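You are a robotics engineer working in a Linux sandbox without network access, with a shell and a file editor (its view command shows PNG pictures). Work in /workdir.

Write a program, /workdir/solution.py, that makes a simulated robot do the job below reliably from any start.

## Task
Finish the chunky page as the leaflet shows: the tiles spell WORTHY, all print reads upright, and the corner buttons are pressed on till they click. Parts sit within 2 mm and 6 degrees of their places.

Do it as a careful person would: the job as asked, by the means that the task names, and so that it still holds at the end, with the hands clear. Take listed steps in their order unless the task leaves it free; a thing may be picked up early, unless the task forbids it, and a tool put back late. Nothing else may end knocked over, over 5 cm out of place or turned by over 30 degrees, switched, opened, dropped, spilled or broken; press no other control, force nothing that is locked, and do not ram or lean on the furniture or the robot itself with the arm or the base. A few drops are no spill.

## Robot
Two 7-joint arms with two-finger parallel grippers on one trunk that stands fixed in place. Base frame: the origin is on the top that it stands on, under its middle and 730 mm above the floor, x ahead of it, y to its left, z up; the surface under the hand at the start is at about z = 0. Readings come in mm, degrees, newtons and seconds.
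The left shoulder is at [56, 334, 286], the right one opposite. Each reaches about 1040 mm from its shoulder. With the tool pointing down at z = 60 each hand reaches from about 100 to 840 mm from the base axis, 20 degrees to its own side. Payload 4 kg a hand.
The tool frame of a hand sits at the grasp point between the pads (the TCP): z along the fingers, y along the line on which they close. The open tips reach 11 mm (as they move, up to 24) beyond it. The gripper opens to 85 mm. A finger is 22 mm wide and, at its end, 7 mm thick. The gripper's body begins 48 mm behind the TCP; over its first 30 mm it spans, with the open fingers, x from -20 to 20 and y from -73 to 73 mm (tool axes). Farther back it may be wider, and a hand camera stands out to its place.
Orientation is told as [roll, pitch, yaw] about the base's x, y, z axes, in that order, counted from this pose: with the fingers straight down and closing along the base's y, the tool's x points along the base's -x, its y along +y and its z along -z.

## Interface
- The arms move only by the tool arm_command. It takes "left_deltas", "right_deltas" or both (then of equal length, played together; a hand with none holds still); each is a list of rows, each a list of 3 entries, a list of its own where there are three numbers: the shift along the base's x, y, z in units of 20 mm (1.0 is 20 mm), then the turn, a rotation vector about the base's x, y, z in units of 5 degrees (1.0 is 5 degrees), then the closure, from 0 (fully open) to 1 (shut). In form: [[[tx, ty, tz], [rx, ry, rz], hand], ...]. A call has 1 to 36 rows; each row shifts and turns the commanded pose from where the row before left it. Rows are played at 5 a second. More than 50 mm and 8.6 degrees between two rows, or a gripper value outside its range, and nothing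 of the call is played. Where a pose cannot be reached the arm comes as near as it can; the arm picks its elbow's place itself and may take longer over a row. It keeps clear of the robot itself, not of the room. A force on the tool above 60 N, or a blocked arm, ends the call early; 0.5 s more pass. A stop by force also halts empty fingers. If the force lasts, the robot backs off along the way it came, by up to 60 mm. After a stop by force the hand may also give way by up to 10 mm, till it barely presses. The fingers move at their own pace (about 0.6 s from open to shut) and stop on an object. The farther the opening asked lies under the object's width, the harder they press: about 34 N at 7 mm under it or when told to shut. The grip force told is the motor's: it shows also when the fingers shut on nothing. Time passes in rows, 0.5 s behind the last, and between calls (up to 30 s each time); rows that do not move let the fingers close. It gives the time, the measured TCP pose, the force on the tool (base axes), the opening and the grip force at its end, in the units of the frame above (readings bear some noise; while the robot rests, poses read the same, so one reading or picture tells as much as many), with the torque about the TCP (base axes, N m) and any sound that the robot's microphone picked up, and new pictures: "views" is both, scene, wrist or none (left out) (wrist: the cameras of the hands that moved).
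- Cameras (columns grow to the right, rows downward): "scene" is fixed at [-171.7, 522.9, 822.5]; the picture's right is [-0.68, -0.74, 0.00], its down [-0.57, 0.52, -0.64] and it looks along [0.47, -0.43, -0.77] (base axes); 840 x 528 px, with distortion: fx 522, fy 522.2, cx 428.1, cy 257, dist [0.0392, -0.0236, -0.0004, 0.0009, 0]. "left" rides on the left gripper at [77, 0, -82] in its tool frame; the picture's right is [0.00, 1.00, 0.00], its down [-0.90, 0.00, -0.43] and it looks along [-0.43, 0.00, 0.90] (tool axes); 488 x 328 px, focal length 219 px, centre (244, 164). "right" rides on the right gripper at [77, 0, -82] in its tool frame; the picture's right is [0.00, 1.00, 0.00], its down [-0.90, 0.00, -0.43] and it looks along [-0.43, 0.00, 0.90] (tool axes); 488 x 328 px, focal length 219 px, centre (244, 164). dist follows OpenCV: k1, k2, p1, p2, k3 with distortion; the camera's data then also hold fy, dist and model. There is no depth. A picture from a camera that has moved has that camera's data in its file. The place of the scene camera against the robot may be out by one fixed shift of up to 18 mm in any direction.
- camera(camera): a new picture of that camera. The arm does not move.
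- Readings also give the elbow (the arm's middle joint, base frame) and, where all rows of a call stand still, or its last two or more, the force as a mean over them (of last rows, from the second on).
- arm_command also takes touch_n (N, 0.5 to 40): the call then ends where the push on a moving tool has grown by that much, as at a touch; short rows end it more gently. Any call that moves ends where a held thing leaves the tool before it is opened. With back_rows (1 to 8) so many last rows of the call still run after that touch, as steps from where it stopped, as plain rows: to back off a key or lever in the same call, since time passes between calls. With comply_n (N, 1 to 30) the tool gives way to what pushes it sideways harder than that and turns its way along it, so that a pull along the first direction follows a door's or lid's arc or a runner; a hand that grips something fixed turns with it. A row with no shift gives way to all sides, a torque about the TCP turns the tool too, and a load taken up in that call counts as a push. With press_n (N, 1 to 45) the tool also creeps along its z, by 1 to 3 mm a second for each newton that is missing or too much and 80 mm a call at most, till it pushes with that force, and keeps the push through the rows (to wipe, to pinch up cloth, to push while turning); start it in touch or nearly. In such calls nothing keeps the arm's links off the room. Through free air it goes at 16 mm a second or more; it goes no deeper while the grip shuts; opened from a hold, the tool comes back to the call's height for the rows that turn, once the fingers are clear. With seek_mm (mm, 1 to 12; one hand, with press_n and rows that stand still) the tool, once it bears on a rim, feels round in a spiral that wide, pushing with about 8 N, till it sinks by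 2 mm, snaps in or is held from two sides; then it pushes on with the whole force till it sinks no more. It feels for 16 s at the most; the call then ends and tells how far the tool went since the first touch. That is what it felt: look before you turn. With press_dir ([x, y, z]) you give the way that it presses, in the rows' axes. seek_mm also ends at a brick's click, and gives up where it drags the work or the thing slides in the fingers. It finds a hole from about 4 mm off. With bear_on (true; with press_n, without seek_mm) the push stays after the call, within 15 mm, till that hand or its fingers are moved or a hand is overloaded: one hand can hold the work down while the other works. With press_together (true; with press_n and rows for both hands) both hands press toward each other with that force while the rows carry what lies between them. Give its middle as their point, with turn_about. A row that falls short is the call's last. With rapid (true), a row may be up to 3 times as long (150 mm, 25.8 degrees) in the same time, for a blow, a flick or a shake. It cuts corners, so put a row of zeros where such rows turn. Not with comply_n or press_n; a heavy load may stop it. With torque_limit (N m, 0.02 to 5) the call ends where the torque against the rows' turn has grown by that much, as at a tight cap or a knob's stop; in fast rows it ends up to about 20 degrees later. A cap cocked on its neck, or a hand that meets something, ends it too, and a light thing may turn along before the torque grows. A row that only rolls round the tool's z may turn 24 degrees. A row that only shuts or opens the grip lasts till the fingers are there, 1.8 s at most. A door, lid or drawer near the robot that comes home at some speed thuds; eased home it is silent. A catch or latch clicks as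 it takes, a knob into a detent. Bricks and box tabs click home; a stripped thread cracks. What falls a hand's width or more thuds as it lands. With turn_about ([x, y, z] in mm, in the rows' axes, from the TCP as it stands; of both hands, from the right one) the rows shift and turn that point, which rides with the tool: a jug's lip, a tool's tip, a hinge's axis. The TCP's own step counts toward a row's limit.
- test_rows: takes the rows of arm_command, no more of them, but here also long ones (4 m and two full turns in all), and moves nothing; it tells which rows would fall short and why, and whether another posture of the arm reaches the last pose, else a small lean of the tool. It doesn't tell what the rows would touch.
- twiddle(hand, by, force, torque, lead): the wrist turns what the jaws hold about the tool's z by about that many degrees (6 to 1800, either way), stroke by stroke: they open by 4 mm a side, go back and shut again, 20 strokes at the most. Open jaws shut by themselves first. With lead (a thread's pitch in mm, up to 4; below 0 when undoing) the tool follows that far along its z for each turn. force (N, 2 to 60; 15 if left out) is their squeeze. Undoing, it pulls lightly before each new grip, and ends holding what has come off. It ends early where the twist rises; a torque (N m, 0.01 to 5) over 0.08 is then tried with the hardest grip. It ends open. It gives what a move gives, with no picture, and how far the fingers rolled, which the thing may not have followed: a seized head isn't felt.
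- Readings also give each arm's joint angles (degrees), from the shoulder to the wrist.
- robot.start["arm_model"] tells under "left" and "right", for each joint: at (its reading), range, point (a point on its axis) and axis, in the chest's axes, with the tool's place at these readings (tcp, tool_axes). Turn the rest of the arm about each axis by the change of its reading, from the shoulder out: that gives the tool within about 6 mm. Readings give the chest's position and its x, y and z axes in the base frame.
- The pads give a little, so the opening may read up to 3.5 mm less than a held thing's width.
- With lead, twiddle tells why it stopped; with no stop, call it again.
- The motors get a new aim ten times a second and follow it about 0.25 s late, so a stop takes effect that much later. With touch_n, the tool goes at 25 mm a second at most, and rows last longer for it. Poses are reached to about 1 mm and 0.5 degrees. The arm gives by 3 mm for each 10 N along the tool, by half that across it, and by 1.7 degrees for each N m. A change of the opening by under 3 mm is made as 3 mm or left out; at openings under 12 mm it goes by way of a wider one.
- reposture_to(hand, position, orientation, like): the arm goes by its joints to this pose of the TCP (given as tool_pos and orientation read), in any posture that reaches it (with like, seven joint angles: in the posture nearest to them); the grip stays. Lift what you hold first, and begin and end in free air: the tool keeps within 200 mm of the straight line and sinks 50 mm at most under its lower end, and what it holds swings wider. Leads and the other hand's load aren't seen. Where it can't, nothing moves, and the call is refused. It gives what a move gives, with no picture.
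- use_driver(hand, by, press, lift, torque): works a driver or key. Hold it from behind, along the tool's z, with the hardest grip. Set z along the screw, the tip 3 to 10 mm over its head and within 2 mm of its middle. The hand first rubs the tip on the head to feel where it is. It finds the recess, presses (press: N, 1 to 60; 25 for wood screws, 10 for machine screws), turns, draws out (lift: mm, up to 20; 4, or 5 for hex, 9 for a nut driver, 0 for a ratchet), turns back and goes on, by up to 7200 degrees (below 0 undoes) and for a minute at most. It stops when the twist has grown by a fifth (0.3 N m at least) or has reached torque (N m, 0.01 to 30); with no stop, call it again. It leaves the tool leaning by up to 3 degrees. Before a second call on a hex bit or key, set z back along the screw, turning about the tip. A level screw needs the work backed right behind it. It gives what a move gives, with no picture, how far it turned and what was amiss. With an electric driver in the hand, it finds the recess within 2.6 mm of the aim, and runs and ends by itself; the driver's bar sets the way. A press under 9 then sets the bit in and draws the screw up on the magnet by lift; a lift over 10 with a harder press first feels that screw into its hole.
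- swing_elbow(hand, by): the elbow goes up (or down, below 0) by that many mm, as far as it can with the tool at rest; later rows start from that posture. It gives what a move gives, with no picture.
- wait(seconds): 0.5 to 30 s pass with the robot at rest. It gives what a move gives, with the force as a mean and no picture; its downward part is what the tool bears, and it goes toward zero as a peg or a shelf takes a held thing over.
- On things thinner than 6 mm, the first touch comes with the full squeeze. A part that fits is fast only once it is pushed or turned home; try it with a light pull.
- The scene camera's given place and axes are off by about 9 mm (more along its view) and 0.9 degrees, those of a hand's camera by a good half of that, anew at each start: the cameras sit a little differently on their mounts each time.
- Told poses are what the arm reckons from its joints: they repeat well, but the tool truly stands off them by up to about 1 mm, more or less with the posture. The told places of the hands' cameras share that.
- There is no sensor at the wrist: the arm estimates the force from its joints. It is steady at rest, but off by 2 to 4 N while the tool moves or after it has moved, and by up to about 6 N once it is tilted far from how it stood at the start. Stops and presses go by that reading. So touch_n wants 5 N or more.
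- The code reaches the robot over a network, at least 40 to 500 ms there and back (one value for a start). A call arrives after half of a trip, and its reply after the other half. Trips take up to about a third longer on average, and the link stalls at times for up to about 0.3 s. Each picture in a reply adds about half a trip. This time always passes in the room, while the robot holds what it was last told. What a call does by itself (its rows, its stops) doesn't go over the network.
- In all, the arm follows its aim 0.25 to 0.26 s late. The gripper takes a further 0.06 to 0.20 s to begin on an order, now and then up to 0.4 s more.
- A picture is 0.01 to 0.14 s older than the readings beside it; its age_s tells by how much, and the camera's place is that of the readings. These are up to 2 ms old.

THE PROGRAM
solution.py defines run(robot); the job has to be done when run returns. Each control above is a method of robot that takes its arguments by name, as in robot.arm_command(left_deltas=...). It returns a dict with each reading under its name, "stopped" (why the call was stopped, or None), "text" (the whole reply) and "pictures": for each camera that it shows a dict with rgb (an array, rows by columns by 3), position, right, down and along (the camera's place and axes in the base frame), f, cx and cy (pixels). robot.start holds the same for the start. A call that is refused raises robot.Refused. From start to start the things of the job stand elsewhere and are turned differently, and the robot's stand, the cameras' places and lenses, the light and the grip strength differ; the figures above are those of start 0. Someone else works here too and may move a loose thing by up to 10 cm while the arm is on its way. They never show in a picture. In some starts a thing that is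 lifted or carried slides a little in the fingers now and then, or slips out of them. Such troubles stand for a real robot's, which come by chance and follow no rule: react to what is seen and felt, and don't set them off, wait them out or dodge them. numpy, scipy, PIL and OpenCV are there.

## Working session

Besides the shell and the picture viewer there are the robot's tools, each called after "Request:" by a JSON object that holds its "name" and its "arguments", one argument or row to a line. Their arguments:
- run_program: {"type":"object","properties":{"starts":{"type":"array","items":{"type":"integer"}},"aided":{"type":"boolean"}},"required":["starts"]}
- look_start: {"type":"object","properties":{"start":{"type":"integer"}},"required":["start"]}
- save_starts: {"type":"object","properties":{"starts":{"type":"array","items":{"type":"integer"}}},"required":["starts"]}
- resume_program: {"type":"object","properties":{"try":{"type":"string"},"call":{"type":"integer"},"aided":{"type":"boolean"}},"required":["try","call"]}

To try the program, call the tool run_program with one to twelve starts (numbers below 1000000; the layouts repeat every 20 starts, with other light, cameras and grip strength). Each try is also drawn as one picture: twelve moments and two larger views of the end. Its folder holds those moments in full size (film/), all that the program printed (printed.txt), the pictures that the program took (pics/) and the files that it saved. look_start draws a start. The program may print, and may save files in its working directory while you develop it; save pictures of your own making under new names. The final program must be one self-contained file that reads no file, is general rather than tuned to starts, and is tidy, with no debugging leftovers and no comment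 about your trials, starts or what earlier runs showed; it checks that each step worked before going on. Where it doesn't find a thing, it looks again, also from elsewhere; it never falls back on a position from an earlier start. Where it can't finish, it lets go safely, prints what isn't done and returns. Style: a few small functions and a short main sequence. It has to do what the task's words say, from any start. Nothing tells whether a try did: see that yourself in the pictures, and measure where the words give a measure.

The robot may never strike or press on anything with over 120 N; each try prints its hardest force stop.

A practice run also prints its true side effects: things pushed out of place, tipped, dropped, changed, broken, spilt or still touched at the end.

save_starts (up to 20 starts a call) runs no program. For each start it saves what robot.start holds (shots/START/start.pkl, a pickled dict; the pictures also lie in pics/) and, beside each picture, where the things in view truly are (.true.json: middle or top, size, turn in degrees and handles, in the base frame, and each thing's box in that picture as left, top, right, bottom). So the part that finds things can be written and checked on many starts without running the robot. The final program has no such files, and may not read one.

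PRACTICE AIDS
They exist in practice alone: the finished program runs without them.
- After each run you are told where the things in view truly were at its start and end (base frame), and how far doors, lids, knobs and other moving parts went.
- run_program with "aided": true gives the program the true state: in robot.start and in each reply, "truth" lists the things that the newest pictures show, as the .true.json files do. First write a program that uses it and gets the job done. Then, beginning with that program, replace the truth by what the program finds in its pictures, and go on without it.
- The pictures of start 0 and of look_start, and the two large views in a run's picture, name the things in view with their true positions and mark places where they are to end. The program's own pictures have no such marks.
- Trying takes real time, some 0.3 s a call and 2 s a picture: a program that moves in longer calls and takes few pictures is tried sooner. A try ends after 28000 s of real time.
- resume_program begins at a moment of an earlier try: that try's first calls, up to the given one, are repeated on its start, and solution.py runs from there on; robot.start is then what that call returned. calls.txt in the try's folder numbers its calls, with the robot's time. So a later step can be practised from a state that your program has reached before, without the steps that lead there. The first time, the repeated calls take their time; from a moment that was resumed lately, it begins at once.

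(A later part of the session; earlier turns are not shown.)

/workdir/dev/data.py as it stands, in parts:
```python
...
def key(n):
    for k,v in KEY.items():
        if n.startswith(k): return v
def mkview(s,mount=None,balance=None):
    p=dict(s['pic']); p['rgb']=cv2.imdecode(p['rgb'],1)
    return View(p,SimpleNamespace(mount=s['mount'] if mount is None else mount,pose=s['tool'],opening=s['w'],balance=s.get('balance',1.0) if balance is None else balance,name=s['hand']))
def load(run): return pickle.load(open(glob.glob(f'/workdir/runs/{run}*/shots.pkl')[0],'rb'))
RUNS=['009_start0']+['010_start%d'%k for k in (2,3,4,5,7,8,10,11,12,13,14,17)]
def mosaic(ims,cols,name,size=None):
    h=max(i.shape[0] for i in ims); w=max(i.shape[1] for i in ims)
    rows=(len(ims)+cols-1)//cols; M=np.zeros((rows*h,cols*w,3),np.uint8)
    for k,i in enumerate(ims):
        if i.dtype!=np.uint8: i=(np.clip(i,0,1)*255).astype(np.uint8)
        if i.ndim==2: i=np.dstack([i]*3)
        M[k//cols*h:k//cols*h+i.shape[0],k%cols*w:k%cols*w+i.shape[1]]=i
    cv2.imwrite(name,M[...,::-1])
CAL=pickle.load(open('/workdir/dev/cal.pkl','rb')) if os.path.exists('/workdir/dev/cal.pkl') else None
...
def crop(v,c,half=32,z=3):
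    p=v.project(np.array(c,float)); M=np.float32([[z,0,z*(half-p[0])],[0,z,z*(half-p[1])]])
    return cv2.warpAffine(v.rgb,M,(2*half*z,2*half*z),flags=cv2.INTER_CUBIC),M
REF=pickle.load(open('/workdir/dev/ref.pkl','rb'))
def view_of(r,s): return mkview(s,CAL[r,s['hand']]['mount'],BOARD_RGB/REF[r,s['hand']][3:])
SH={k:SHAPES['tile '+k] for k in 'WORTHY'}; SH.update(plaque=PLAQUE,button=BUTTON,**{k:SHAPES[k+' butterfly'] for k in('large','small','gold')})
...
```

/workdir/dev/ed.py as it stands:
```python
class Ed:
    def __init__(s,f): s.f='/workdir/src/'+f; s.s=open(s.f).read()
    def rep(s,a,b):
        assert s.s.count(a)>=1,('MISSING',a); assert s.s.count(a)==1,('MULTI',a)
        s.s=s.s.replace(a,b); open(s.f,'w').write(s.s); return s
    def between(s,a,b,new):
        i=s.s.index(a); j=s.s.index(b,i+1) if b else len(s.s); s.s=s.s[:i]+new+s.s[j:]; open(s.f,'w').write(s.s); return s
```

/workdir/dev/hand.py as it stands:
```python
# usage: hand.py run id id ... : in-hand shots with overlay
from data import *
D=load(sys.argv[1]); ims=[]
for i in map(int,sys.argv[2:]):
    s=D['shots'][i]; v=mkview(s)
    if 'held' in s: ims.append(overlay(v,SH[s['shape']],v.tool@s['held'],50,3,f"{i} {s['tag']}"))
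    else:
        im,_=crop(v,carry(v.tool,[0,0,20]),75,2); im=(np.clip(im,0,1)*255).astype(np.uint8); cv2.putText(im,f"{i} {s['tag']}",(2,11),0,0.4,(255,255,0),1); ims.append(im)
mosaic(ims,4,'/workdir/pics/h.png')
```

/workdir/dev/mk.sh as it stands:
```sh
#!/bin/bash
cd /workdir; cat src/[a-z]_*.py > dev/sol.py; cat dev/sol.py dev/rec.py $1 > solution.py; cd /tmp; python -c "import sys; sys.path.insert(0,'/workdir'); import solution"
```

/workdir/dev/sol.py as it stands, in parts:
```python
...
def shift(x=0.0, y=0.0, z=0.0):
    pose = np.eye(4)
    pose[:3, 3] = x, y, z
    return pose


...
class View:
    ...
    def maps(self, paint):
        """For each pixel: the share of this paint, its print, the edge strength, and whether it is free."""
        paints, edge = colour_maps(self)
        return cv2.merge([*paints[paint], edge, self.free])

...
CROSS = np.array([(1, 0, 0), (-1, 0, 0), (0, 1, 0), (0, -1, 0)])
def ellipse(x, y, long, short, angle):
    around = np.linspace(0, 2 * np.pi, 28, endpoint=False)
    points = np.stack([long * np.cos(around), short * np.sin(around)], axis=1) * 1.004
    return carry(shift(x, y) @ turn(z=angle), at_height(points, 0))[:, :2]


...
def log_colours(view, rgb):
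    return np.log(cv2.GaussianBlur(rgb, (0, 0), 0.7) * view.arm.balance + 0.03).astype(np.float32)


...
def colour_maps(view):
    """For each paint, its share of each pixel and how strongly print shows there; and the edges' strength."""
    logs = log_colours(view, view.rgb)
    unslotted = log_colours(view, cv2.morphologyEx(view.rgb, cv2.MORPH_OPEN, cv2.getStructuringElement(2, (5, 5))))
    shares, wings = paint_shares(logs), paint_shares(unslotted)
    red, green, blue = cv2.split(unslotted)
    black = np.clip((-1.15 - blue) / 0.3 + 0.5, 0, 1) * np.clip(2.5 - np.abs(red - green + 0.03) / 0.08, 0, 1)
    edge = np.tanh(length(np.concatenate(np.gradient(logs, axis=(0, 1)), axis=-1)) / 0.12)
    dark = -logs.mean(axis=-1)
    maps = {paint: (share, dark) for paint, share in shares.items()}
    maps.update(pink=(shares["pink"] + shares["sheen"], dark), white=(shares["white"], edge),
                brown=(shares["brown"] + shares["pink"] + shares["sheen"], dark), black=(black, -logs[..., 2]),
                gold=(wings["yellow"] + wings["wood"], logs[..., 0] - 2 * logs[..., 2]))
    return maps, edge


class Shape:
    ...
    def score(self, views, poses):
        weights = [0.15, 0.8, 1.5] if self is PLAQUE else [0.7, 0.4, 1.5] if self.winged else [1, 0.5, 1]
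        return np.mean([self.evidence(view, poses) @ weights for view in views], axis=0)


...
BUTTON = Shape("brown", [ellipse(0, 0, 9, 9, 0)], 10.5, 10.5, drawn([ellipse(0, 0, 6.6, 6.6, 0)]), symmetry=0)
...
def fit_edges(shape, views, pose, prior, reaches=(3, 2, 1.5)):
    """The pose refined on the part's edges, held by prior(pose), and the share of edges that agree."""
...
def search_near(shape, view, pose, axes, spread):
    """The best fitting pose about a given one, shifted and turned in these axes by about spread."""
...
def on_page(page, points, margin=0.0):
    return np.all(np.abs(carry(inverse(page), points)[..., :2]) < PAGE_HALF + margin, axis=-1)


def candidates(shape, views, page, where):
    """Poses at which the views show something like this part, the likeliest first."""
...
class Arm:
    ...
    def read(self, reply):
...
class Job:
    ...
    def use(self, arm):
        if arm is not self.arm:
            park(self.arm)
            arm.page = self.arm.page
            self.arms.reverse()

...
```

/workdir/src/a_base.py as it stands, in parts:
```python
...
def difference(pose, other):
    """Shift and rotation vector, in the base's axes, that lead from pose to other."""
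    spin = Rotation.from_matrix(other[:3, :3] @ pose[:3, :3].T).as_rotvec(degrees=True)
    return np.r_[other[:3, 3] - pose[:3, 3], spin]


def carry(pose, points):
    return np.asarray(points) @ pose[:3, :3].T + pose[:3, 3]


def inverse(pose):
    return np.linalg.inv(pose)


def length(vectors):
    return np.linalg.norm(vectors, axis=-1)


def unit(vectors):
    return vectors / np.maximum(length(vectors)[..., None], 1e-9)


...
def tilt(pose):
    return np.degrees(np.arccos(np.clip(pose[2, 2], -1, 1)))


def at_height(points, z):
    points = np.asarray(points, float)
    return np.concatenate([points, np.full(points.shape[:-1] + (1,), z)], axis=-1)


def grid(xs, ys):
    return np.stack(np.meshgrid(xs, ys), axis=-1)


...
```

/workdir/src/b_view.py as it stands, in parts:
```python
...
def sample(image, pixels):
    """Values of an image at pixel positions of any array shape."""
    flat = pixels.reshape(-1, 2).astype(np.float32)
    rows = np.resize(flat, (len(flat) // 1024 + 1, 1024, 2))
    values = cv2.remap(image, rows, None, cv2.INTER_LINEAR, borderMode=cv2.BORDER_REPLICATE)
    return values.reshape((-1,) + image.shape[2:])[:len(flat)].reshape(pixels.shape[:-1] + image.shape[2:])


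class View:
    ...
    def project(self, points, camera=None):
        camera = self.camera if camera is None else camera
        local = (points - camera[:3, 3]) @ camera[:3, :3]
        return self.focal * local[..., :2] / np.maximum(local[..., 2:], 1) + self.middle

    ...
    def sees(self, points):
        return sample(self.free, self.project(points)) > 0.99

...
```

```bash
cd /workdir && grep -v "in place True\|grip\|== tile" runs/012_start1/log.txt | head -64 | cut -c1-200
```

```text
   0 vm 2 True 1
  57 calib right 3 [336, 80, 14, -90, 0] [2.26 1.53 3.27 -0.18 -0.49 -0.09]
  88 survey right 4 ()
 131 calib left 3 [336, 80, 14, -90, 0] [3.26 -0.57 16.64 0.45 0.60 -0.49]
 161 survey left 4 ()
 182  inspect tile W [238 473] left shot 15 ([241, 475, 8, -118, 0], [2.1, 2.07], [])
 182  plan board left cost 9.00 w 19.00 31.00 lean 15 ([339, 230, 8, -90, 0], 15)
 195   feel free [-0.24 -0.67 0.15 -0.09] F [-0.70 0.30 2.80]
 209   feel touch [0.25 -0.88 3.97 0.11] F [-0.90 -1.70 4.90]
 217  inspect tile W [340 230] left shot 17 ([340, 229, 8, -89, 0], [2.09], [])
 217  plan page left cost 1.50 w 22.00 34.00 lean 0 
 231   feel free [-0.41 -0.21 0.35 -0.04] F [0.40 0.30 2.50]
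 237   hand shot 19 [-0.77 0.01 0.27 0.02 0.04 -0.54] page [0.63 -0.45 -0.05 0.09]
 241   feel touch [0.66 -0.48 4.57 -0.06] F [-0.40 0.60 1.60]
 250  inspect tile O [449 223] left shot 21 ([449, 222, 8, 135, 0], [2.06], [])
 250  plan page left cost 0.95 w 22.00 34.00 lean 0 
 258   feel free [0.45 -0.54 -0.26 0.15] F [-0.80 0.20 3.60]
 264   hand shot 23 [-0.66 0.00 0.37 0.00 0.47 -0.18] page [-0.19 -0.15 -0.09 0.00]
 268   feel touch [0.11 -0.17 4.47 -0.32] F [0.30 -2.20 4.00]
 278  inspect tile R [385 392] left shot 25 ([385, 391, 8, 104, 0], [2.08], ['plaque', 'tile Y'])
 278  plan page left cost 13.42 w 22.00 27.00 lean 0 
 286   feel free [0.39 0.18 0.07 -0.05] F [-2.30 0.20 2.60]
 301   hand shot 27 [-0.18 0.01 0.46 0.02 0.35 -0.87] page [-0.38 0.11 -0.27 -0.12]
 305   feel touch [0.44 0.35 4.92 -0.10] F [0.00 -0.40 3.50]
 322  inspect tile T [280 274] left shot 29 ([281, 275, 8, 152, 0], [2.09], ['tile H'])
 322  plan board left cost 9.00 w 22.00 34.00 lean 15 ([365, 230, 8, -90, 0], 15)
 338   feel free [-0.61 0.47 0.17 0.16] F [0.40 -0.20 2.50]
 353   feel touch [-0.25 0.31 3.88 0.05] F [-0.50 -0.80 1.90]
 360  inspect tile T [365 229] left shot 31 ([364, 230, 8, -89, 0], [2.1], [])
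 360  plan page left cost 0.63 w 22.00 34.00 lean 0 
 367   feel free [0.63 -0.73 0.34 0.23] F [-0.20 1.10 3.30]
 373   hand shot 33 [-0.87 -0.00 0.20 -0.01 0.24 0.21] page [0.04 -0.20 0.04 0.08]
 377   feel touch [-0.62 0.31 4.37 -0.24] F [0.00 -0.20 3.20]
 388  inspect tile H [225 302] left shot 35 ([225, 302, 8, 63, 0], [2.1], [])
 388  plan board left cost 14.00 w 19.00 31.00 lean 15 ([289, 279, 8, 0, 0], 15)
 407   feel free [0.20 0.36 -0.42 -0.20] F [0.80 0.60 4.20]
 419   feel touch [-0.68 0.06 3.95 -0.09] F [-0.70 -0.40 2.20]
 427  inspect tile H [289 279] left shot 37 ([288, 278, 8, -178, 0], [2.11], [])
 427  plan board left cost 9.00 w 19.00 31.00 lean 15 ([364, 280, 8, -90, 0], 15)
 436   feel free [-0.18 0.31 -0.41 -0.22] F [-0.10 -0.20 4.10]
 448   feel free [0.21 -0.27 3.44 0.07] F [-0.50 0.60 8.10]
 456  inspect tile H [365 279] left shot 39 ([363, 280, 8, -90, 0], [2.1], [])
 456  plan page left cost 1.87 w 22.00 34.00 lean 0 
 470   feel free [-0.02 0.54 0.42 0.16] F [-0.80 -0.50 2.70]
 476   hand shot 41 [-0.50 -0.00 0.31 -0.00 0.61 0.01] page [-0.51 0.77 -0.41 0.08]
 480   feel touch [0.34 0.06 4.45 0.15] F [-0.10 -0.10 3.10]
 491  inspect tile Y [380 351] left shot 43 ([381, 351, 8, 111, 0], [1.69], [])
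 491  plan page left cost 3.61 w 22.00 34.00 lean 0 
 498   feel free [0.85 0.05 0.28 -0.03] F [0.50 0.40 3.40]
 517   hand shot 45 [-0.66 0.01 0.30 0.02 0.21 -0.88] page [-0.08 -0.16 0.03 0.04]
 522   feel touch [0.33 -0.90 4.45 -0.10] F [-0.40 0.10 2.80]
 538  inspect plaque [439 408] left shot 47 ([440, 406, 7, -4, 0], [2.13], [])
 538  plan page left cost 1.30 w 54.00 66.00 lean 0 
 549   feel free [0.27 0.18 -0.03 0.23] F [-0.30 -0.90 2.80]
 557   hand shot 49 [-0.40 0.19 0.42 0.04 -0.11 -0.11] page [-0.10 0.51 -0.06 0.09]
 561   feel touch [-0.28 -0.07 4.19 0.27] F [0.40 -1.40 2.10]
 565 == plaque True real 643 cpu 45
 581  inspect large butterfly [457 -71] right shot 51 ([458, -71, 8, 95, 0], [2.1], [])
 581  plan page right cost 4.31 w 38.54 50.54 lean 0 
 588   feel free [0.54 0.21 0.50 0.32] F [0.40 2.30 -1.60]
 604   hand shot 53 [0.54 -0.54 0.09 -0.01 -0.57 -0.25] page [0.36 0.21 0.45 -0.53]
 608   feel touch [-0.22 0.75 4.70 0.24] F [0.70 2.80 -1.90]
 613 == large butterfly True real 702 cpu 52
 622  inspect small butterfly [379 -193] right shot 55 ([380, -192, 8, 88, 0], [2.31], [])
```

```bash
cd /workdir && grep -v "in place True\|grip\|== tile" runs/012_start1/log.txt | awk '/gold butterfly True/{f=1} f' | grep -v "inspect.*None\|survey\|feel free\|hand shot" | head -48 | cut -c1-180; echo; grep -n "127\|12[0-9] N" runs/012_start1/log.txt | grep "N" | grep "!" | head -3 | cut -c1-250
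```

```text
 708 == gold butterfly True real 809 cpu 65
 723  inspect button [240 -228] right shot 64 ([293, -181, 8, 1, 0], [1.79], [])
 723  plan page right cost 1.12 w 18.06 30.06 lean 0 
 746   feel touch [-0.59 0.00 11.93 -0.04] F [-0.70 3.10 -0.10]
 763    ! arm_command call 448  ['the right tool went since the first touch: [-0.5, 0.0, -3.3]']
 763   press 10 {'seek_mm': 2} [-0.60 0.60 -3.50] F [-2.20 -1.10 6.50]
 769   feel touch [0.38 -0.24 11.79 -0.04] F [0.20 1.80 -1.90]
 787    ! arm_command call 455  ['the right tool went since the first touch: [-2.7, 0.7, -4.0]']
 787   press 10 {'seek_mm': 3} [-2.60 1.00 -4.10] F [-1.90 -1.60 8.70]
 793   feel touch [0.73 0.09 11.56 0.13] F [0.90 1.80 -1.10]
 810    ! arm_command call 462  ['the right tool went since the first touch: [-0.4, 0.5, -0.1]']
 810   press 10 {'seek_mm': 4} [-0.30 0.50 -0.30] F [-1.20 -1.30 6.00]
 817   feel touch [-0.97 -0.25 7.51 -0.17] F [-1.10 3.00 -0.90]
 835    ! arm_command call 469  ['the right tool went since the first touch: [1.3, -2.5, -0.1]']
 835   press 10 {'seek_mm': 4} [1.50 -2.10 -0.20] F [-0.60 4.60 5.80]
 836   BLOCKED the part doesn't go into its place in ['advance', 'put_in', 'insert'] shot 69
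 843   feel touch [0.30 1.00 11.20 0.00] F [-1.20 2.40 -1.10]
 849  inspect button [293 -69] right shot 70 ([292, -68, 8, 123, 0], [2.05], ['button'])
 849  plan page right cost 0.16 w 17.96 29.96 lean 0 
 867   feel touch [0.07 0.25 8.95 0.06] F [0.60 1.00 -3.10]
 884    ! arm_command call 494  ['the right tool went since the first touch: [0.2, 0.7, -3.1]']
 884   press 10 {'seek_mm': 2} [0.20 0.50 -3.50] F [-1.60 0.80 6.70]
 889   press 25 {} [0.80 -0.40 -3.40] F [0.40 1.80 5.00]
 893   press 38 {} [0.10 0.30 0.00] F [0.50 2.30 3.40]
 898   press 45 {} [0.00 0.10 0.00] F [0.60 2.30 3.30]
 946  inspect button [355 -95] right shot 77 ([354, -95, 8, -177, 0], [1.88], [])
 946  plan page right cost 1.12 w 18.02 30.02 lean 0 
 963   feel touch [0.69 0.67 16.39 0.08] F [0.10 3.30 -2.10]
 980    ! arm_command call 541  ['the right tool went since the first touch: [-1.0, 1.7, -0.1]']
 980   press 10 {'seek_mm': 2} [-1.00 2.00 0.00] F [-1.40 -1.20 9.00]
 986   feel touch [2.11 -0.36 16.50 -0.21] F [-0.40 2.90 -0.30]
1004    ! arm_command call 548  ['the right tool went since the first touch: [2.2, -2.9, -0.1]']
1004   press 10 {'seek_mm': 3} [1.60 -2.70 -0.30] F [3.10 2.10 5.60]
1010   feel touch [0.80 0.26 16.17 -0.09] F [-1.10 3.60 0.40]
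1027    ! arm_command call 555  ['the right tool went since the first touch: [0.1, -0.1, -0.1]']
1027   press 10 {'seek_mm': 4} [0.30 0.10 -0.30] F [-1.20 0.30 5.90]
1034   feel touch [0.20 0.62 15.98 0.07] F [-0.60 2.00 -0.80]
1051    ! arm_command call 562  ['the right tool went since the first touch: [0.0, 0.8, 0.0]']
1051   press 10 {'seek_mm': 4} [0.40 0.80 -0.60] F [-0.60 2.60 5.70]
1052   BLOCKED the part doesn't go into its place in ['advance', 'put_in', 'insert'] shot 82
1060   feel touch [1.10 0.90 9.20 -0.00] F [-0.70 2.50 -2.00]
1065  inspect button [268 -69] right shot 83 ([267, -69, 8, 156, 0], [1.93], [])
1065  plan page right cost 0.18 w 18.06 30.06 lean 0 
1078    ! arm_command call 582 stopped in row 11 (right hand): the held thing left the tool []
1078   BLOCKED stopped in row 11 (right hand): the held thing left the tool; the commanded pose is now the measured one in ['insert', 'travel', 'move'] shot 84
1136  inspect button [181 -128] right shot 90 ([180, -129, 0, 105, 0], [1.89, 2.11], [])
1136  plan board right cost 25.04 w 17.96 29.96 lean 30 ([367, -69, 8, -90, 0], 30)
1174   feel touch [-0.58 -0.42 4.43 -0.09] F [-0.50 0.80 -1.20]

1212:12178    ! arm_command call 6691 stopped in row 4 (right hand): the force on the tool passed its limit at 127 N (the readings are from after the stop); the command []
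```

```bash
cd /workdir && grep -v "in place True\|grip\|== tile" runs/012_start6/log.txt | awk '$1>1517' | grep -v "inspect.*None\|survey" | head -12 | cut -c1-180; echo; grep -v "in place True\|grip\|== tile" runs/012_start9/log.txt | grep -v "inspect.*None\|survey\|feel free" | awk '/gold butterfly True/{f=1} f' | head -50 | cut -c1-150; grep -c seek_mm runs/012_start{6,9}/log.txt; grep rss runs/012*/log.txt
```

```text
1530  in place False button shot 141 [-0.81 0.25 -0.61] 1.07
1530  in place False button shot 141 [0.42 2.38 0.05] 1.57
1530 == check ['button 1', 'button 2', 'button 4']
1672  inspect button [245 124] left shot 159 ([245, 123, 14, 44, 0], [1.96], ['gold butterfly'])
1672  plan page left cost 0.23 w 18.07 30.07 lean 0 
1680   feel free [-0.04 0.06 0.03 0.06] F [1.40 -0.80 0.80]
1686   BLOCKED the page or the part in the hand can't be seen in ['put_in', 'insert', 'see_in_hand'] shot 161
1692   feel touch [0.20 0.20 16.40 0.10] F [1.40 0.10 -1.40]
1698  inspect button [339 331] left shot 162 ([337, 332, 8, 47, 0], [1.97], [])
1698  plan page left cost 0.24 w 17.96 29.96 lean 0 
1705   feel free [0.66 0.12 0.51 0.09] F [0.30 -1.20 0.40]
1711   BLOCKED the page or the part in the hand can't be seen in ['put_in', 'insert', 'see_in_hand'] shot 164

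1228 == gold butterfly True real 1264 cpu 98
1246  inspect button [382 -197] right shot 84 ([383, -197, 8, 102, 0], [1.72], [])
1246  plan page right cost 1.43 w 18.07 30.07 lean 0 
1264   hand shot 86 [-0.08 0.10 0.12 -0.02 0.11 0.00] page [0.95 -1.18 0.34 -0.01]
1269   feel touch [-0.94 0.18 7.70 -0.40] F [0.30 -0.10 1.70]
1287    ! arm_command call 580  ['the right tool went since the first touch: [0.2, -0.3, 0.0]']
1287   press 10 {'seek_mm': 2} [0.30 0.00 -2.40] F [-2.60 -0.10 6.50]
1289    ! arm_command call 581  ['heard: snap']
1292   press 25 {} [1.00 -0.10 -5.20] F [-1.80 -0.60 4.80]
1296 == button 1 True real 1366 cpu 108
1308  inspect button [379 -1.00] right shot 87 ([378, -1, 8, 99, 0], [1.69], [])
1308  plan page right cost 0.22 w 18.06 30.06 lean 0 
1324   hand shot 89 [0.25 0.07 0.13 -0.01 0.03 -0.00] page [-0.85 0.14 0.57 0.11]
1329   feel touch [0.42 -0.12 8.91 -0.06] F [-0.40 -1.50 0.60]
1346    ! arm_command call 603  ['the right tool went since the first touch: [-2.3, 0.8, -3.8]']
1346   press 10 {'seek_mm': 2} [-2.00 1.10 -3.80] F [0.10 -2.30 9.30]
1349    ! arm_command call 604  ['heard: snap']
1351   press 25 {} [0.10 -0.20 -6.30] F [2.60 -0.50 3.50]
1355 == button 2 True real 1458 cpu 117
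1367  inspect button [247 -14.00] right shot 90 ([243, -14, 8, 42, 0], [1.84], [])
1367  plan page right cost 0.16 w 17.96 29.96 lean 0 
1384   hand shot 92 [-0.19 0.17 0.02 0.02 0.02 -0.00] page [-0.39 1.14 -0.25 0.48]
1388   feel touch [0.94 0.13 8.82 0.13] F [0.20 -1.40 0.00]
1406    ! arm_command call 626  ['the right tool went since the first touch: [-2.4, 0.4, -3.8]']
1406   press 10 {'seek_mm': 2} [-2.70 0.30 -3.60] F [0.50 -1.30 9.30]
1409    ! arm_command call 627  ['heard: snap']
1411   press 25 {} [0.60 0.00 -1.50] F [0.60 1.60 4.60]
1415 == button 3 True real 1549 cpu 126
1439  inspect button [210 -225] right shot 94 ([213, -227, 8, 156, 0], [1.88, 1.72], [])
1439  plan board right cost 9.00 w 18.06 30.06 lean 15 ([318, -44, 8, -89, 0], 15)
1491   feel touch [-0.38 0.30 4.11 0.26] F [-1.90 0.10 2.00]
1500  inspect button [318 -44] right shot 96 ([318, -44, 8, -35, 0], [1.86], [])
1500  plan page right cost 0.92 w 18.07 30.07 lean 0 
1517   hand shot 98 [0.37 0.40 0.39 -0.01 0.07 0.00] page [-1.01 0.00 0.30 -0.29]
1522   feel touch [-0.18 0.61 5.25 -0.25] F [-0.40 -1.80 1.20]
1525    ! arm_command call 717  ['heard: snap']
1527   press 25 {} [0.10 0.20 -1.20] F [0.10 -2.70 5.00]
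1531 == button 4 True real 1682 cpu 136
1535  in place False button shot 99 [-1.65 -0.65 0.14] 1.20
1535  in place False button shot 99 [-1.86 0.15 -1.27] 1.40
1547  in place False button shot 100 [-0.76 -0.39 -0.87] 1.26
1547  in place False button shot 100 [-1.53 0.52 -0.83] 1.32
1560  in place False button shot 101 [2.57 2.68 0.63] 1.13
1560  in place False button shot 101 [-0.56 2.17 -0.36] 1.20
1575  in place False button shot 102 [-0.74 -0.53 0.74] 1.32
1575  in place False button shot 102 [-0.03 -0.11 0.01] 0.00
1575 == check ['button 1', 'button 2']
2051 == button 1 False real 2114 cpu 184
2587 == button 2 False real 2566 cpu 226
2592 == check ['button 1', 'button 2']
runs/012_start6/log.txt:3
runs/012_start9/log.txt:5
runs/012_start1/log.txt:14438 rss 774
runs/012_start6/log.txt:2125 rss 432
runs/012_start9/log.txt:3652 rss 478
```

```bash
cd /workdir/dev && cat > slides.py <<'EOF'
from data import *
for run in sys.argv[1:]:
    D=load(run)
    for i,s in enumerate(D['shots'][:110]):
        if 'held' not in s or not s['truth']: continue
        sh=SH[s['shape'] ]; c=lambda h:carry(s['tool']@h,[0,0,sh.height/2])
        t=min(s['truth'],key=lambda t:length(np.array(t['centre'])-c(s['expected'])))
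        R=s['tool'][:3,:3].T
        e=R@(t['centre']-c(s['expected'])); f=R@(t['centre']-c(s['held']))
        if np.abs(e).max()>1.6 or np.abs(f).max()>1.6 or t.get('tilt',0)>1: print(run,i,s['shape'],'true-expected',e.round(1),'true-fit',f.round(1),'tilt',t.get('tilt'),round(tilt(s['tool']@s['held'])))
EOF
python slides.py 012_start1 012_start6 012_start9; python hand.py 012_start1 65 66 67 68 69 72 73 74 79 80 81 82
```

```text
012_start1 66 button true-expected [-0.3  0.4  2.6] true-fit [-1.3  0.6  2.2] tilt 0 0
012_start1 67 button true-expected [-0.2  0.4  2.3] true-fit [-0.8  0.3  1.9] tilt 0 0
012_start1 100 button true-expected [-0.3 -0.4  0.2] true-fit [-0.8 -0.3 -0. ] tilt 2 0
```

View /workdir/pics/h.png

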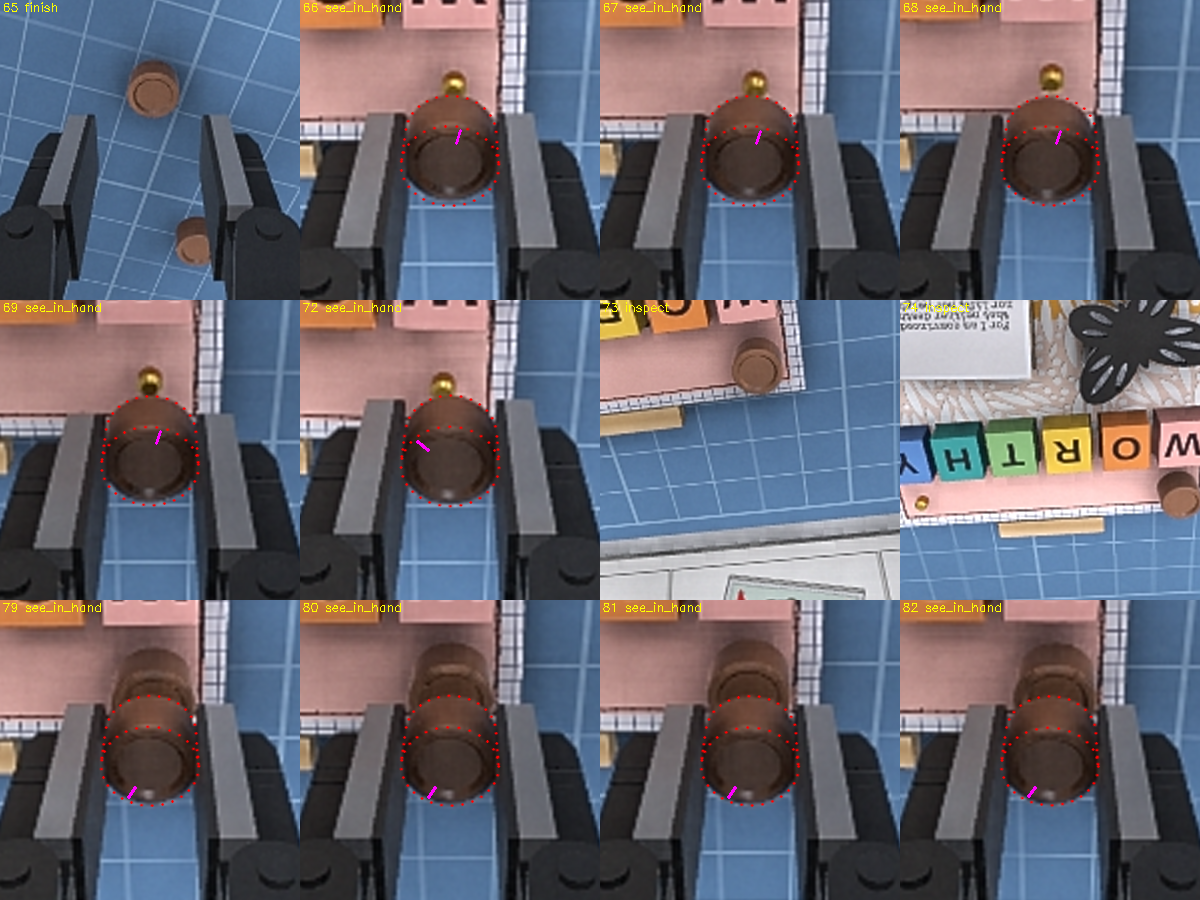

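```bash
cd /workdir/dev && cat > t20.py <<'EOF'
from data import *
import matplotlib; matplotlib.use('Agg'); import matplotlib.pyplot as plt
B=[];P=[];S=[]
def add(v,truth,page):
    logs=log_colours(v,v.rgb); f=lambda pts:sample(logs,v.project(pts))[v.sees(pts)]
    for t in truth:
        if t['name']=='corner button' and t.get('tilt',0)<2 and length(np.array(t['centre'])-v.camera[:3,3])<260:
            c=np.array(t['centre'],float); top=c+[0,0,5]+at_height(ellipse(0,0,3.5,3.5,0)[::7],0)
            B.extend(f(top)); d=unit((v.camera[:3,3]-c)*[1,1,0])
            if unit(v.camera[:3,3]-c)[2]<0.85: S.extend(f(np.array([c+9*d])))
    if page is not None and length(page[:3,3]-v.camera[:3,3])<260: P.extend(f(carry(page,[(x,88,0) for x in(-30,-10,10,30)])))
for run in ['012_start1','012_start6','012_start9']:
    for s in load(run)['shots'][15:105]:
        if s['tag'] in('inspect','check','finish'): add(mkview(s),s['truth'],s['page'])
for r in RUNS:
    for s in load(r)['shots']:
        if (r,s['hand']) in CAL and (r,s['hand']) in REF and s.get('truth') and s['tag'].startswith('look'): add(view_of(r,s),s['truth'],CAL[r,s['hand']].get('page'))
fig,ax=plt.subplots(1,2,figsize=(12,5))
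for A,c in((B,'brown'),(S,'k'),(P,'m')):
    A=np.array(A); print(len(A)); ax[0].plot(A[:,0]-A[:,1],A[:,2]-A[:,1],'.',c=c,ms=2); ax[1].plot(A.mean(1),A[:,2]-A[:,1],'.',c=c,ms=2)
ax[0].set_xlim(0,.6);ax[0].set_ylim(-.4,.15);ax[1].set_ylim(-.4,.15);ax[0].grid();ax[1].grid()
plt.savefig('/workdir/pics/h.png',dpi=80)
EOF
python t20.py
```

```text
Traceback (most recent call last):
  File "/workdir/dev/t20.py", line 2, in <module>
    import matplotlib; matplotlib.use('Agg'); import matplotlib.pyplot as plt
    ^^^^^^^^^^^^^^^^^
ModuleNotFoundError: No module named 'matplotlib'
```

View /workdir/pics/h.png

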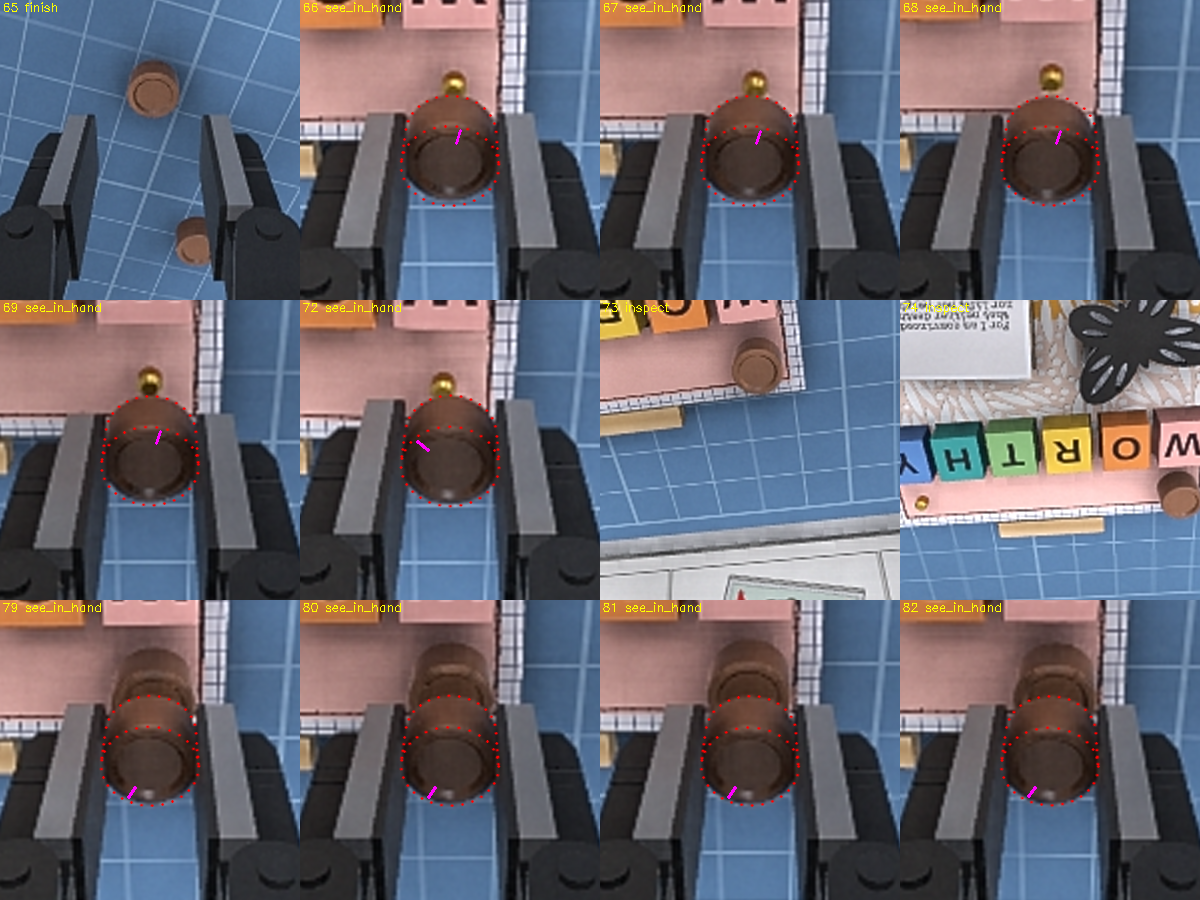

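```bash
cd /workdir/dev && sed -i '/matplotlib/d' t20.py && python - <<'EOF'
s=open('t20.py').read()
s=s[:s.index('fig,ax')]+'''im=np.full((330,800,3),255,np.uint8)
for k,b in enumerate(np.arange(-.4,.16,.1)): y=int((0.15-b)*600); cv2.line(im,(0,y),(800,y),(220,220,220)); cv2.putText(im,'%.1f'%b,(0,y),0,.35,(0,0,0))
for r in np.arange(0,.6,.1): cv2.putText(im,'%.1f'%r,(int(r*650),325),0,.35,(0,0,0))
for r in np.arange(-2,0,.25): cv2.putText(im,'%.2f'%r,(int(800+r*190),325),0,.35,(0,0,0))
for A,c in((B,(0,100,200)),(S,(0,0,0)),(P,(255,0,255))):
    for a in A:
        y=int((0.15-a[2]+a[1])*600); cv2.circle(im,(int((a[0]-a[1])*650),y),1,c,-1); cv2.circle(im,(int(800+a.mean()*190),y),1,c,-1)
cv2.imwrite('/workdir/pics/g.png',im)
'''
open('t20.py','w').write(s)
EOF
python t20.py
```

```text
(no output)
```

View /workdir/pics/g.png

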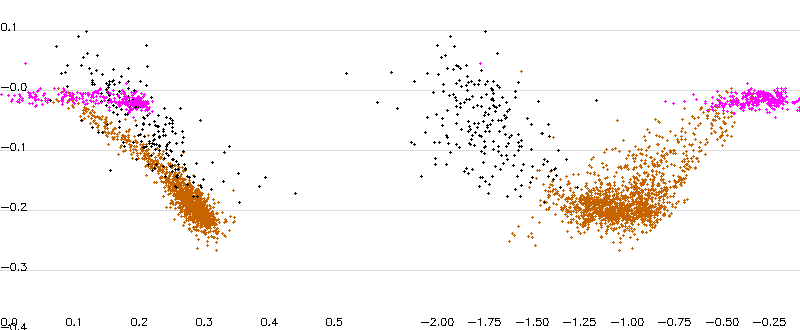

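```bash
cd /workdir/dev && cat > t21.py <<'EOF'
from data import *
import sol
A=[];Bd=[];F=[]
for run in ['012_start1','012_start6','012_start9']:
    for s in load(run)['shots'][15:(105 if run!='012_start9' else 140)]:
        if s['tag'] not in('inspect','check','finish'): continue
        v=mkview(s); page=s['page']
        bs=[np.array(t['centre'],float) for t in s['truth'] if t['name']=='corner button']
        if length(page[:3,3]-v.camera[:3,3])<330 and s['tag']!='finish':
            for pose,sc in candidates(BUTTON,[v],page,lambda p:on_page(page,p,10)):
                d=min([length((b-pose[:3,3])[:2]) for b in bs]+[99])
                if d>10: F.append(round(sc,2))
        for c in bs:
            if length(c-v.camera[:3,3])>230 or not v.sees(c+CROSS*14).all(): continue
            z=c[2]-5; g=shift(c[0],c[1],z); p=search_near(BUTTON,v,g,g,[1.5,1.5,.01,.01,.01,3]); sc=BUTTON.score([v],p[None])[0]
            (A if z>12 else Bd).append((sc,length((p-g)[:2,3])))
q=lambda X:print(len(X),np.percentile(np.array(X)[:,0],[0,5,25,50,75]),np.percentile(np.array(X)[:,1],[50,90,100]))
q(A);q(Bd);print(len(F),sorted(F)[-12:])
EOF
export OMP_NUM_THREADS=1; python t21.py; python - <<'EOF'
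from ed import Ed
Ed('d_parts.py').rep("""    maps.update(pink=(shares["pink"] + shares["sheen"], dark), white=(shares["white"], edge),
                brown=(shares["brown"] + shares["pink"] + shares["sheen"], dark), black=(black, -logs[..., 2]),
""","""    brown = shares["brown"] + shares["sheen"] + shares["pink"] * np.clip((dark - 1.0) / 0.3, 0, 1)
    maps.update(pink=(shares["pink"] + shares["sheen"], dark), white=(shares["white"], edge),
                brown=(brown, dark), black=(black, -logs[..., 2]),
""")
EOF
./mk.sh; python t21.py
```

```text
49 [0.5  0.85 1.26 1.43 1.82] [1.26 2.78 4.82]
68 [1.53 1.66 1.83 1.93 2.02] [0.48 0.84 0.99]
170 [np.float64(1.49), np.float64(1.5), np.float64(1.5), np.float64(1.51), np.float64(1.56), np.float64(1.57), np.float64(1.59), np.float64(1.6), np.float64(1.63), np.float64(1.66), np.float64(1.7), np.float64(1.88)]
49 [1.09 1.19 1.54 1.74 1.85] [1.28 3.12 6.37]
68 [1.58 1.62 1.8  1.92 2.  ] [0.49 0.84 4.05]
218 [np.float64(1.47), np.float64(1.47), np.float64(1.47), np.float64(1.47), np.float64(1.51), np.float64(1.54), np.float64(1.56), np.float64(1.58), np.float64(1.59), np.float64(1.62), np.float64(1.65), np.float64(1.82)]
```

```bash
cd /workdir/dev && cat > t22.py <<'EOF'
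from data import *
seen={}
for run in ['012_start1','012_start6']:
    D=load(run)
    for i,s in enumerate(D['shots']):
        for t in s['truth'] or []:
            if key(t['name']) and t.get('tilt',0)>40 and s['tag']=='inspect':
                cam=np.array(s['pic']['position']); d=length(cam-t['centre'])
                k=(run,t['name'],t['tilt']//30,tuple(np.round(np.array(t['centre'])/15)))
                if d<200 and (k not in seen or d<seen[k][0]): seen[k]=(d,i,t,s)
    del D
ims=[]
for k,(d,i,t,s) in seen.items():
    print(k[0],i,t['name'],t['centre'],t['tilt'],t['foot_top_z']); ims.append(crop(mkview(s),t['centre'],30,3)[0])
if ims: mosaic(ims[:12],6,'/workdir/pics/h.png')
EOF
python t22.py | head -20; grep -c "left the tool" ../runs/012_start1/log.txt; grep -c " grip" ../runs/012_start1/log.txt
cat > t23.py <<'EOF'
from data import *
for run in ['011','012_start1','012_start6','012_start9']:
    D=load(run); out=[]
    for i,s in enumerate(D['shots'][:100]):
        if 'held' not in s or D['shots'][i-1]['tag']=='see_in_hand': continue
        shape=SH[s['shape']]; view=mkview(s); held=s['expected']
        change = lambda pose: difference(held @ shift(*shape.anchor), inverse(view.tool) @ pose @ shift(*shape.anchor))
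        def fit(spread):
            start = search_near(shape, view, view.tool @ held, view.tool, spread)
            return fit_edges(shape, [view], start, lambda pose: change(pose) / spread)[0]
        a,b=fit([0.7, 0.7, 0.5, 0.3, 0.5, 1.5]),fit([0.3, 0.7, 4, 0.3, 0.5, 1.5]); c=fit([0.3, 0.7, 4, 0.3, 4, 1.5]); sc=shape.score([view],np.array([a,b,c]))
        out.append('%d %s x%.1f z%.1f p%.0f|%.2f %+.2f %+.2f'%(i,s['shape'][-6:],change(a)[0],change(b)[2],change(c)[4],sc[0],sc[1]-sc[0],sc[2]-sc[0]))
    print(run,'; '.join(out))
EOF
OMP_NUM_THREADS=1 python t23.py
```

```text
012_start1 88 corner button [425.0, 142.0, 31.0] 180 [26.0, 36.0]
012_start1 121 corner button [424.0, 143.0, 31.0] 180 [26.0, 36.0]
012_start1 277 corner button [420.0, 78.0, 39.0] 177 [33.0, 45.0]
012_start1 1213 corner button [420.0, 95.0, 17.0] 87 [4.0, 29.0]
6
105
011 19 tile W x-0.5 z0.0 p4|1.02 -0.00 -0.03; 29 tile W x-0.1 z-0.5 p-2|1.00 -0.00 -0.02; 33 tile O x-0.3 z0.0 p2|1.59 -0.00 +0.00; 37 tile R x-1.2 z-1.9 p3|1.13 -0.06 -0.03; 43 tile T x-0.2 z0.1 p1|1.57 +0.01 +0.03; 49 tile H x-0.4 z0.1 p1|1.43 -0.00 +0.01; 55 tile Y x-0.6 z-0.1 p2|1.38 -0.01 +0.03; 62 plaque x-0.2 z0.3 p-0|1.80 -0.00 +0.00; 66 terfly x-0.0 z0.2 p-1|1.79 +0.00 +0.00; 70 terfly x-0.3 z-0.7 p-0|1.58 -0.00 -0.00; 74 terfly x0.1 z0.0 p-1|1.86 -0.00 +0.00; 78 button x-0.3 z-0.5 p2|1.25 -0.03 -0.04; 92 button x-0.1 z0.1 p4|0.91 -0.02 -0.04; 98 button x-0.1 z0.5 p5|0.76 +0.02 +0.06
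012_start1 19 tile W x-0.8 z-0.3 p0|1.06 -0.00 +0.00; 23 tile O x-0.7 z-0.1 p2|1.68 -0.01 +0.00; 27 tile R x-0.2 z0.9 p2|1.32 +0.05 +0.06; 33 tile T x-0.9 z-0.7 p1|1.72 +0.00 +0.02; 41 tile H x-0.5 z0.1 p2|1.57 -0.00 +0.00; 45 tile Y x-0.7 z-0.1 p1|1.64 +0.00 +0.00; 49 plaque x-0.4 z0.4 p-7|1.78 +0.00 -0.05; 53 terfly x0.5 z0.5 p-1|1.82 -0.00 -0.00; 57 terfly x0.5 z0.6 p-1|1.58 -0.00 -0.00; 61 terfly x1.0 z1.0 p-2|1.82 -0.01 -0.01; 66 button x0.9 z2.1 p4|0.96 +0.16 +0.25; 72 button x-0.3 z-0.2 p5|0.99 -0.01 -0.01; 79 button x-0.1 z0.4 p4|0.81 +0.01 +0.00; 94 button x-0.3 z-0.2 p4|0.78 +0.00 -0.03; 97 button x-0.5 z-0.5 p3|0.81 -0.03 +0.03
012_start6 18 tile W x-0.6 z-0.6 p3|0.99 -0.00 -0.00; 22 tile O x-0.2 z0.3 p2|1.19 +0.01 +0.01; 27 tile R x-0.2 z0.6 p2|1.31 +0.02 +0.05; 41 tile T x-0.4 z0.3 p2|1.65 +0.00 +0.03; 47 tile H x0.1 z0.6 p2|1.68 +0.01 +0.03; 53 tile Y x-1.2 z-2.1 p3|1.48 -0.07 -0.01; 60 plaque x-0.1 z0.7 p-1|1.95 -0.01 -0.01; 64 terfly x0.6 z0.6 p-1|1.74 +0.01 +0.00; 71 terfly x0.4 z0.0 p-2|1.60 -0.00 -0.00; 76 terfly x0.9 z0.4 p-2|1.87 -0.01 -0.01; 80 button x-0.4 z-0.6 p4|1.25 -0.02 +0.03; 83 button x-0.1 z0.3 p3|1.45 +0.01 +0.02; 86 button x-0.9 z-1.7 p1|1.34 -0.10 -0.10; 91 button x0.3 z1.2 p7|1.28 -0.01 -0.02
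012_start9 29 tile W x-0.5 z-0.3 p1|1.00 -0.01 -0.01; 35 tile O x0.2 z1.1 p1|1.65 +0.00 +0.01; 39 tile R x-0.6 z-0.5 p2|1.32 -0.01 -0.00; 44 tile T x0.3 z1.2 p2|1.67 +0.02 +0.01; 51 tile H x-0.9 z-1.1 p3|1.65 -0.08 +0.06; 64 tile Y x-0.3 z0.1 p1|1.67 -0.00 +0.00; 69 plaque x-0.7 z-0.1 p1|1.73 -0.00 -0.05; 73 terfly x0.6 z0.7 p-1|1.76 +0.00 -0.00; 78 terfly x0.4 z0.6 p-1|1.56 +0.00 -0.00; 82 terfly x0.5 z0.3 p-1|1.82 -0.00 +0.00; 86 button x-0.1 z0.1 p2|1.40 -0.00 +0.06; 89 button x0.2 z0.5 p0|1.44 +0.04 +0.05; 92 button x-0.2 z-0.2 p0|1.29 -0.01 -0.01; 98 button x0.4 z1.1 p6|1.35 +0.04 +0.05
```

View /workdir/pics/h.png

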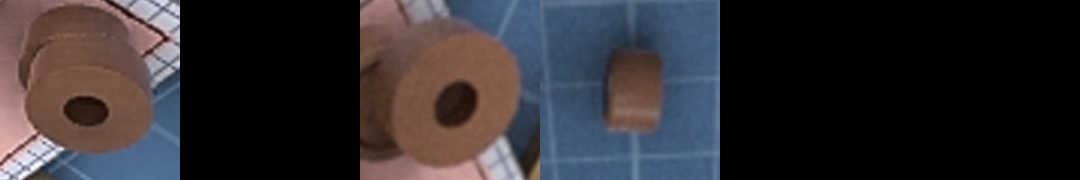

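```bash
cd /workdir; grep -B3 "left the tool" runs/012_start1/log.txt | grep -v "^--" | cut -c1-170 | grep -v "! arm" | head -24; grep "grip" runs/012_start1/log.txt | head -20 | awk '{printf "%s/%s/%s ",$3,$4,$5}'; echo;  grep "grip" runs/012_start9/log.txt | head -20 | awk '{printf "%s/%s/%s ",$3,$4,$5}'; echo; grep "grip" runs/012_start6/log.txt | head -20 | awk '{printf "%s/%s/%s ",$3,$4,$5}'; echo; grep "inspect\|plan" runs/012_start9/log.txt | head -34 | cut -c1-140
```

```text
1065  plan page right cost 0.18 w 18.06 30.06 lean 0 
1073   feel free [-0.86 -0.06 -0.21 0.05] F [-0.30 1.80 -2.50]
1074  grip 11.06 17.60 28.30
1078   BLOCKED stopped in row 11 (right hand): the held thing left the tool; the commanded pose is now the measured one in ['insert', 'travel', 'move'] shot 84
4405   feel free [0.01 -0.81 -0.04 -0.05] F [1.80 -1.00 2.90]
4407  grip 15.00 22.00 32.80
4411   BLOCKED the page or the part in the hand can't be seen in ['put_in', 'insert', 'see_in_hand'] shot 388
4415   BLOCKED stopped in row 6 (left hand): the held thing left the tool; the commanded pose is now the measured one in ['recover', 'travel', 'move'] shot 388
13994  plan board left cost 23.54 w 18.07 30.07 lean 0 ([314, 230, 8, -89, 0], 0)
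14008   feel free [-0.22 0.13 -0.68 -0.20] F [0.80 -4.20 2.20]
14010  grip 11.07 17.60 29.50
14017    ! reposture_to call 7760 stopped (left hand): the held thing left the tool []
14017   BLOCKED stopped (left hand): the held thing left the tool; the commanded pose is now the measured one in ['set_down', 'travel', 'reposture'] shot 1212
12.00/18.80/32.50 15.00/22.00/32.20 15.00/22.00/32.20 15.00/22.00/33.10 15.00/22.00/32.90 15.00/22.00/32.20 12.00/18.80/32.90 12.00/18.80/33.20 15.00/22.00/32.90 15.00/22.00/32.70 47.00/54.00/33.30 36.34/38.00/6.40 26.35/28.00/8.50 30.63/32.40/8.30 11.06/17.60/28.80 10.96/18.00/29.10 11.02/18.00/36.10 11.06/17.60/28.30 10.96/17.60/29.90 11.07/17.60/29.50 
15.00/21.90/22.90 15.00/21.90/23.10 15.00/21.90/23.70 15.00/21.90/22.80 15.00/21.90/23.10 15.00/21.90/23.00 15.00/21.90/23.20 15.00/21.90/23.00 15.00/21.90/23.00 15.00/21.90/23.10 15.00/21.90/23.30 15.00/21.90/23.20 15.00/21.90/23.20 15.00/21.90/23.60 47.00/54.10/23.10 36.34/38.10/6.70 26.35/28.40/5.20 30.63/32.50/8.40 11.07/17.70/23.20 11.06/17.70/23.50 
15.00/22.00/26.50 15.00/22.00/30.10 15.00/22.00/27.10 15.00/22.00/26.30 15.00/22.00/26.60 12.00/18.80/26.70 15.00/22.00/26.30 12.00/19.20/26.70 15.00/22.00/26.80 15.00/22.00/26.90 15.00/22.00/29.30 15.00/22.00/29.90 15.00/22.00/29.30 47.00/54.00/26.30 47.00/54.00/26.20 36.34/38.00/5.60 35.82/40.40/16.20 26.35/28.00/8.60 30.63/32.40/6.40 11.07/17.60/23.70 
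 188  inspect tile W [285 417] left shot 14 ([285, 419, 8, 70, 0], [2.13], [])
 188  plan board left cost 9.00 w 22.00 34.00 lean 15 ([314, 279, 8, -89, 0], 15)
 274  inspect tile W [317 276] left shot 19 ([341, 227, 22, -104, 180], [1.43, 1.41, 1.38], [])
 274  plan board left cost 25.24 w 22.00 34.00 lean 30 ([339, 280, 18, -169, 90], 60)
 357  inspect tile W [339 273] left shot 23 ([338, 280, 18, 57, 90], [1.71, 1.43, 1.41], [])
 357  plan board left cost 23.99 w 22.00 34.00 lean 30 ([264, 279, 8, -89, 0], 60)
 412  inspect tile W [264 280] left shot 25 ([264, 280, 8, -88, 0], [2.13], [])
 412  plan board left cost 9.00 w 22.00 34.00 lean 15 ([414, 280, 8, -89, 0], 15)
 443  inspect tile W [414 280] left shot 27 ([414, 281, 8, -88, 0], [2.12], [])
 443  plan page left cost 0.60 w 22.00 34.00 lean 0 
 478  inspect tile O [471 126] left shot 31 ([472, 124, 8, -95, 0], [2.05], [])
 478  plan board left cost 0.01 w 22.00 34.00 lean 0 ([315, 279, 8, -89, 0], 0)
 507  inspect tile O [315 279] left shot 33 ([315, 279, 8, 91, 0], [2.05], [])
 507  plan page left cost 0.43 w 22.00 34.00 lean 0 
 541  inspect tile R [410 382] left shot 37 ([410, 382, 8, 128, 0], [2.07], [])
 541  plan page left cost 3.01 w 22.00 34.00 lean 0 
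 603  inspect tile T [304 516] left shot 42 ([304, 518, 8, -167, 0], [2.06, 2.03], ['tile H'])
 603  plan page left cost 4.31 w 22.00 34.00 lean 0 
 691  inspect tile H [244 545] left shot 47 ([245, 546, 0, 145, 0], [2.04, 1.91], [])
 691  plan board left cost 0.01 w 22.00 34.00 lean 0 ([388, 305, 8, -89, 0], 0)
 742  inspect tile H [389 304] left shot 49 ([389, 305, 8, 91, 0], [2.06], [])
 742  plan page left cost 0.58 w 22.00 34.00 lean 0 
 807  inspect tile Y [416 487] left shot 55 ([417, 484, 8, -80, 0], [1.58, 1.58, 1.7], [])
 807  plan page left cost 1.55 w 22.00 34.00 lean 0 
 869  inspect tile Y [405 278] left shot 60 ([404, 352, 18, 106, 90], [0.89, 1.51, 0.99], [])
 869  plan board left cost 24.01 w 22.00 34.00 lean 30 ([364, 279, 8, -89, 0], 60)
 921  inspect tile Y [364 278] left shot 62 ([364, 278, 8, -89, 0], [1.6], [])
 921  plan page left cost 1.27 w 22.00 34.00 lean 0 
 984  inspect plaque [507 407] left shot 67 ([507, 405, 7, 55, 0], [2.17, 2.19], [])
 984  plan page left cost 4.91 w 54.00 66.00 lean 0 
1069  inspect large butterfly [487 -17.00] right shot 71 ([487, -19, 8, 161, 0], [1.98], [])
1069  plan page right cost 8.82 w 38.54 50.54 lean 0 
1152  inspect small butterfly [499 -253] right shot 76 ([498, -251, 8, 152, 0], [2.0, 2.19], [])
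1152  plan page right cost 3.11 w 28.55 40.55 lean 0 
```

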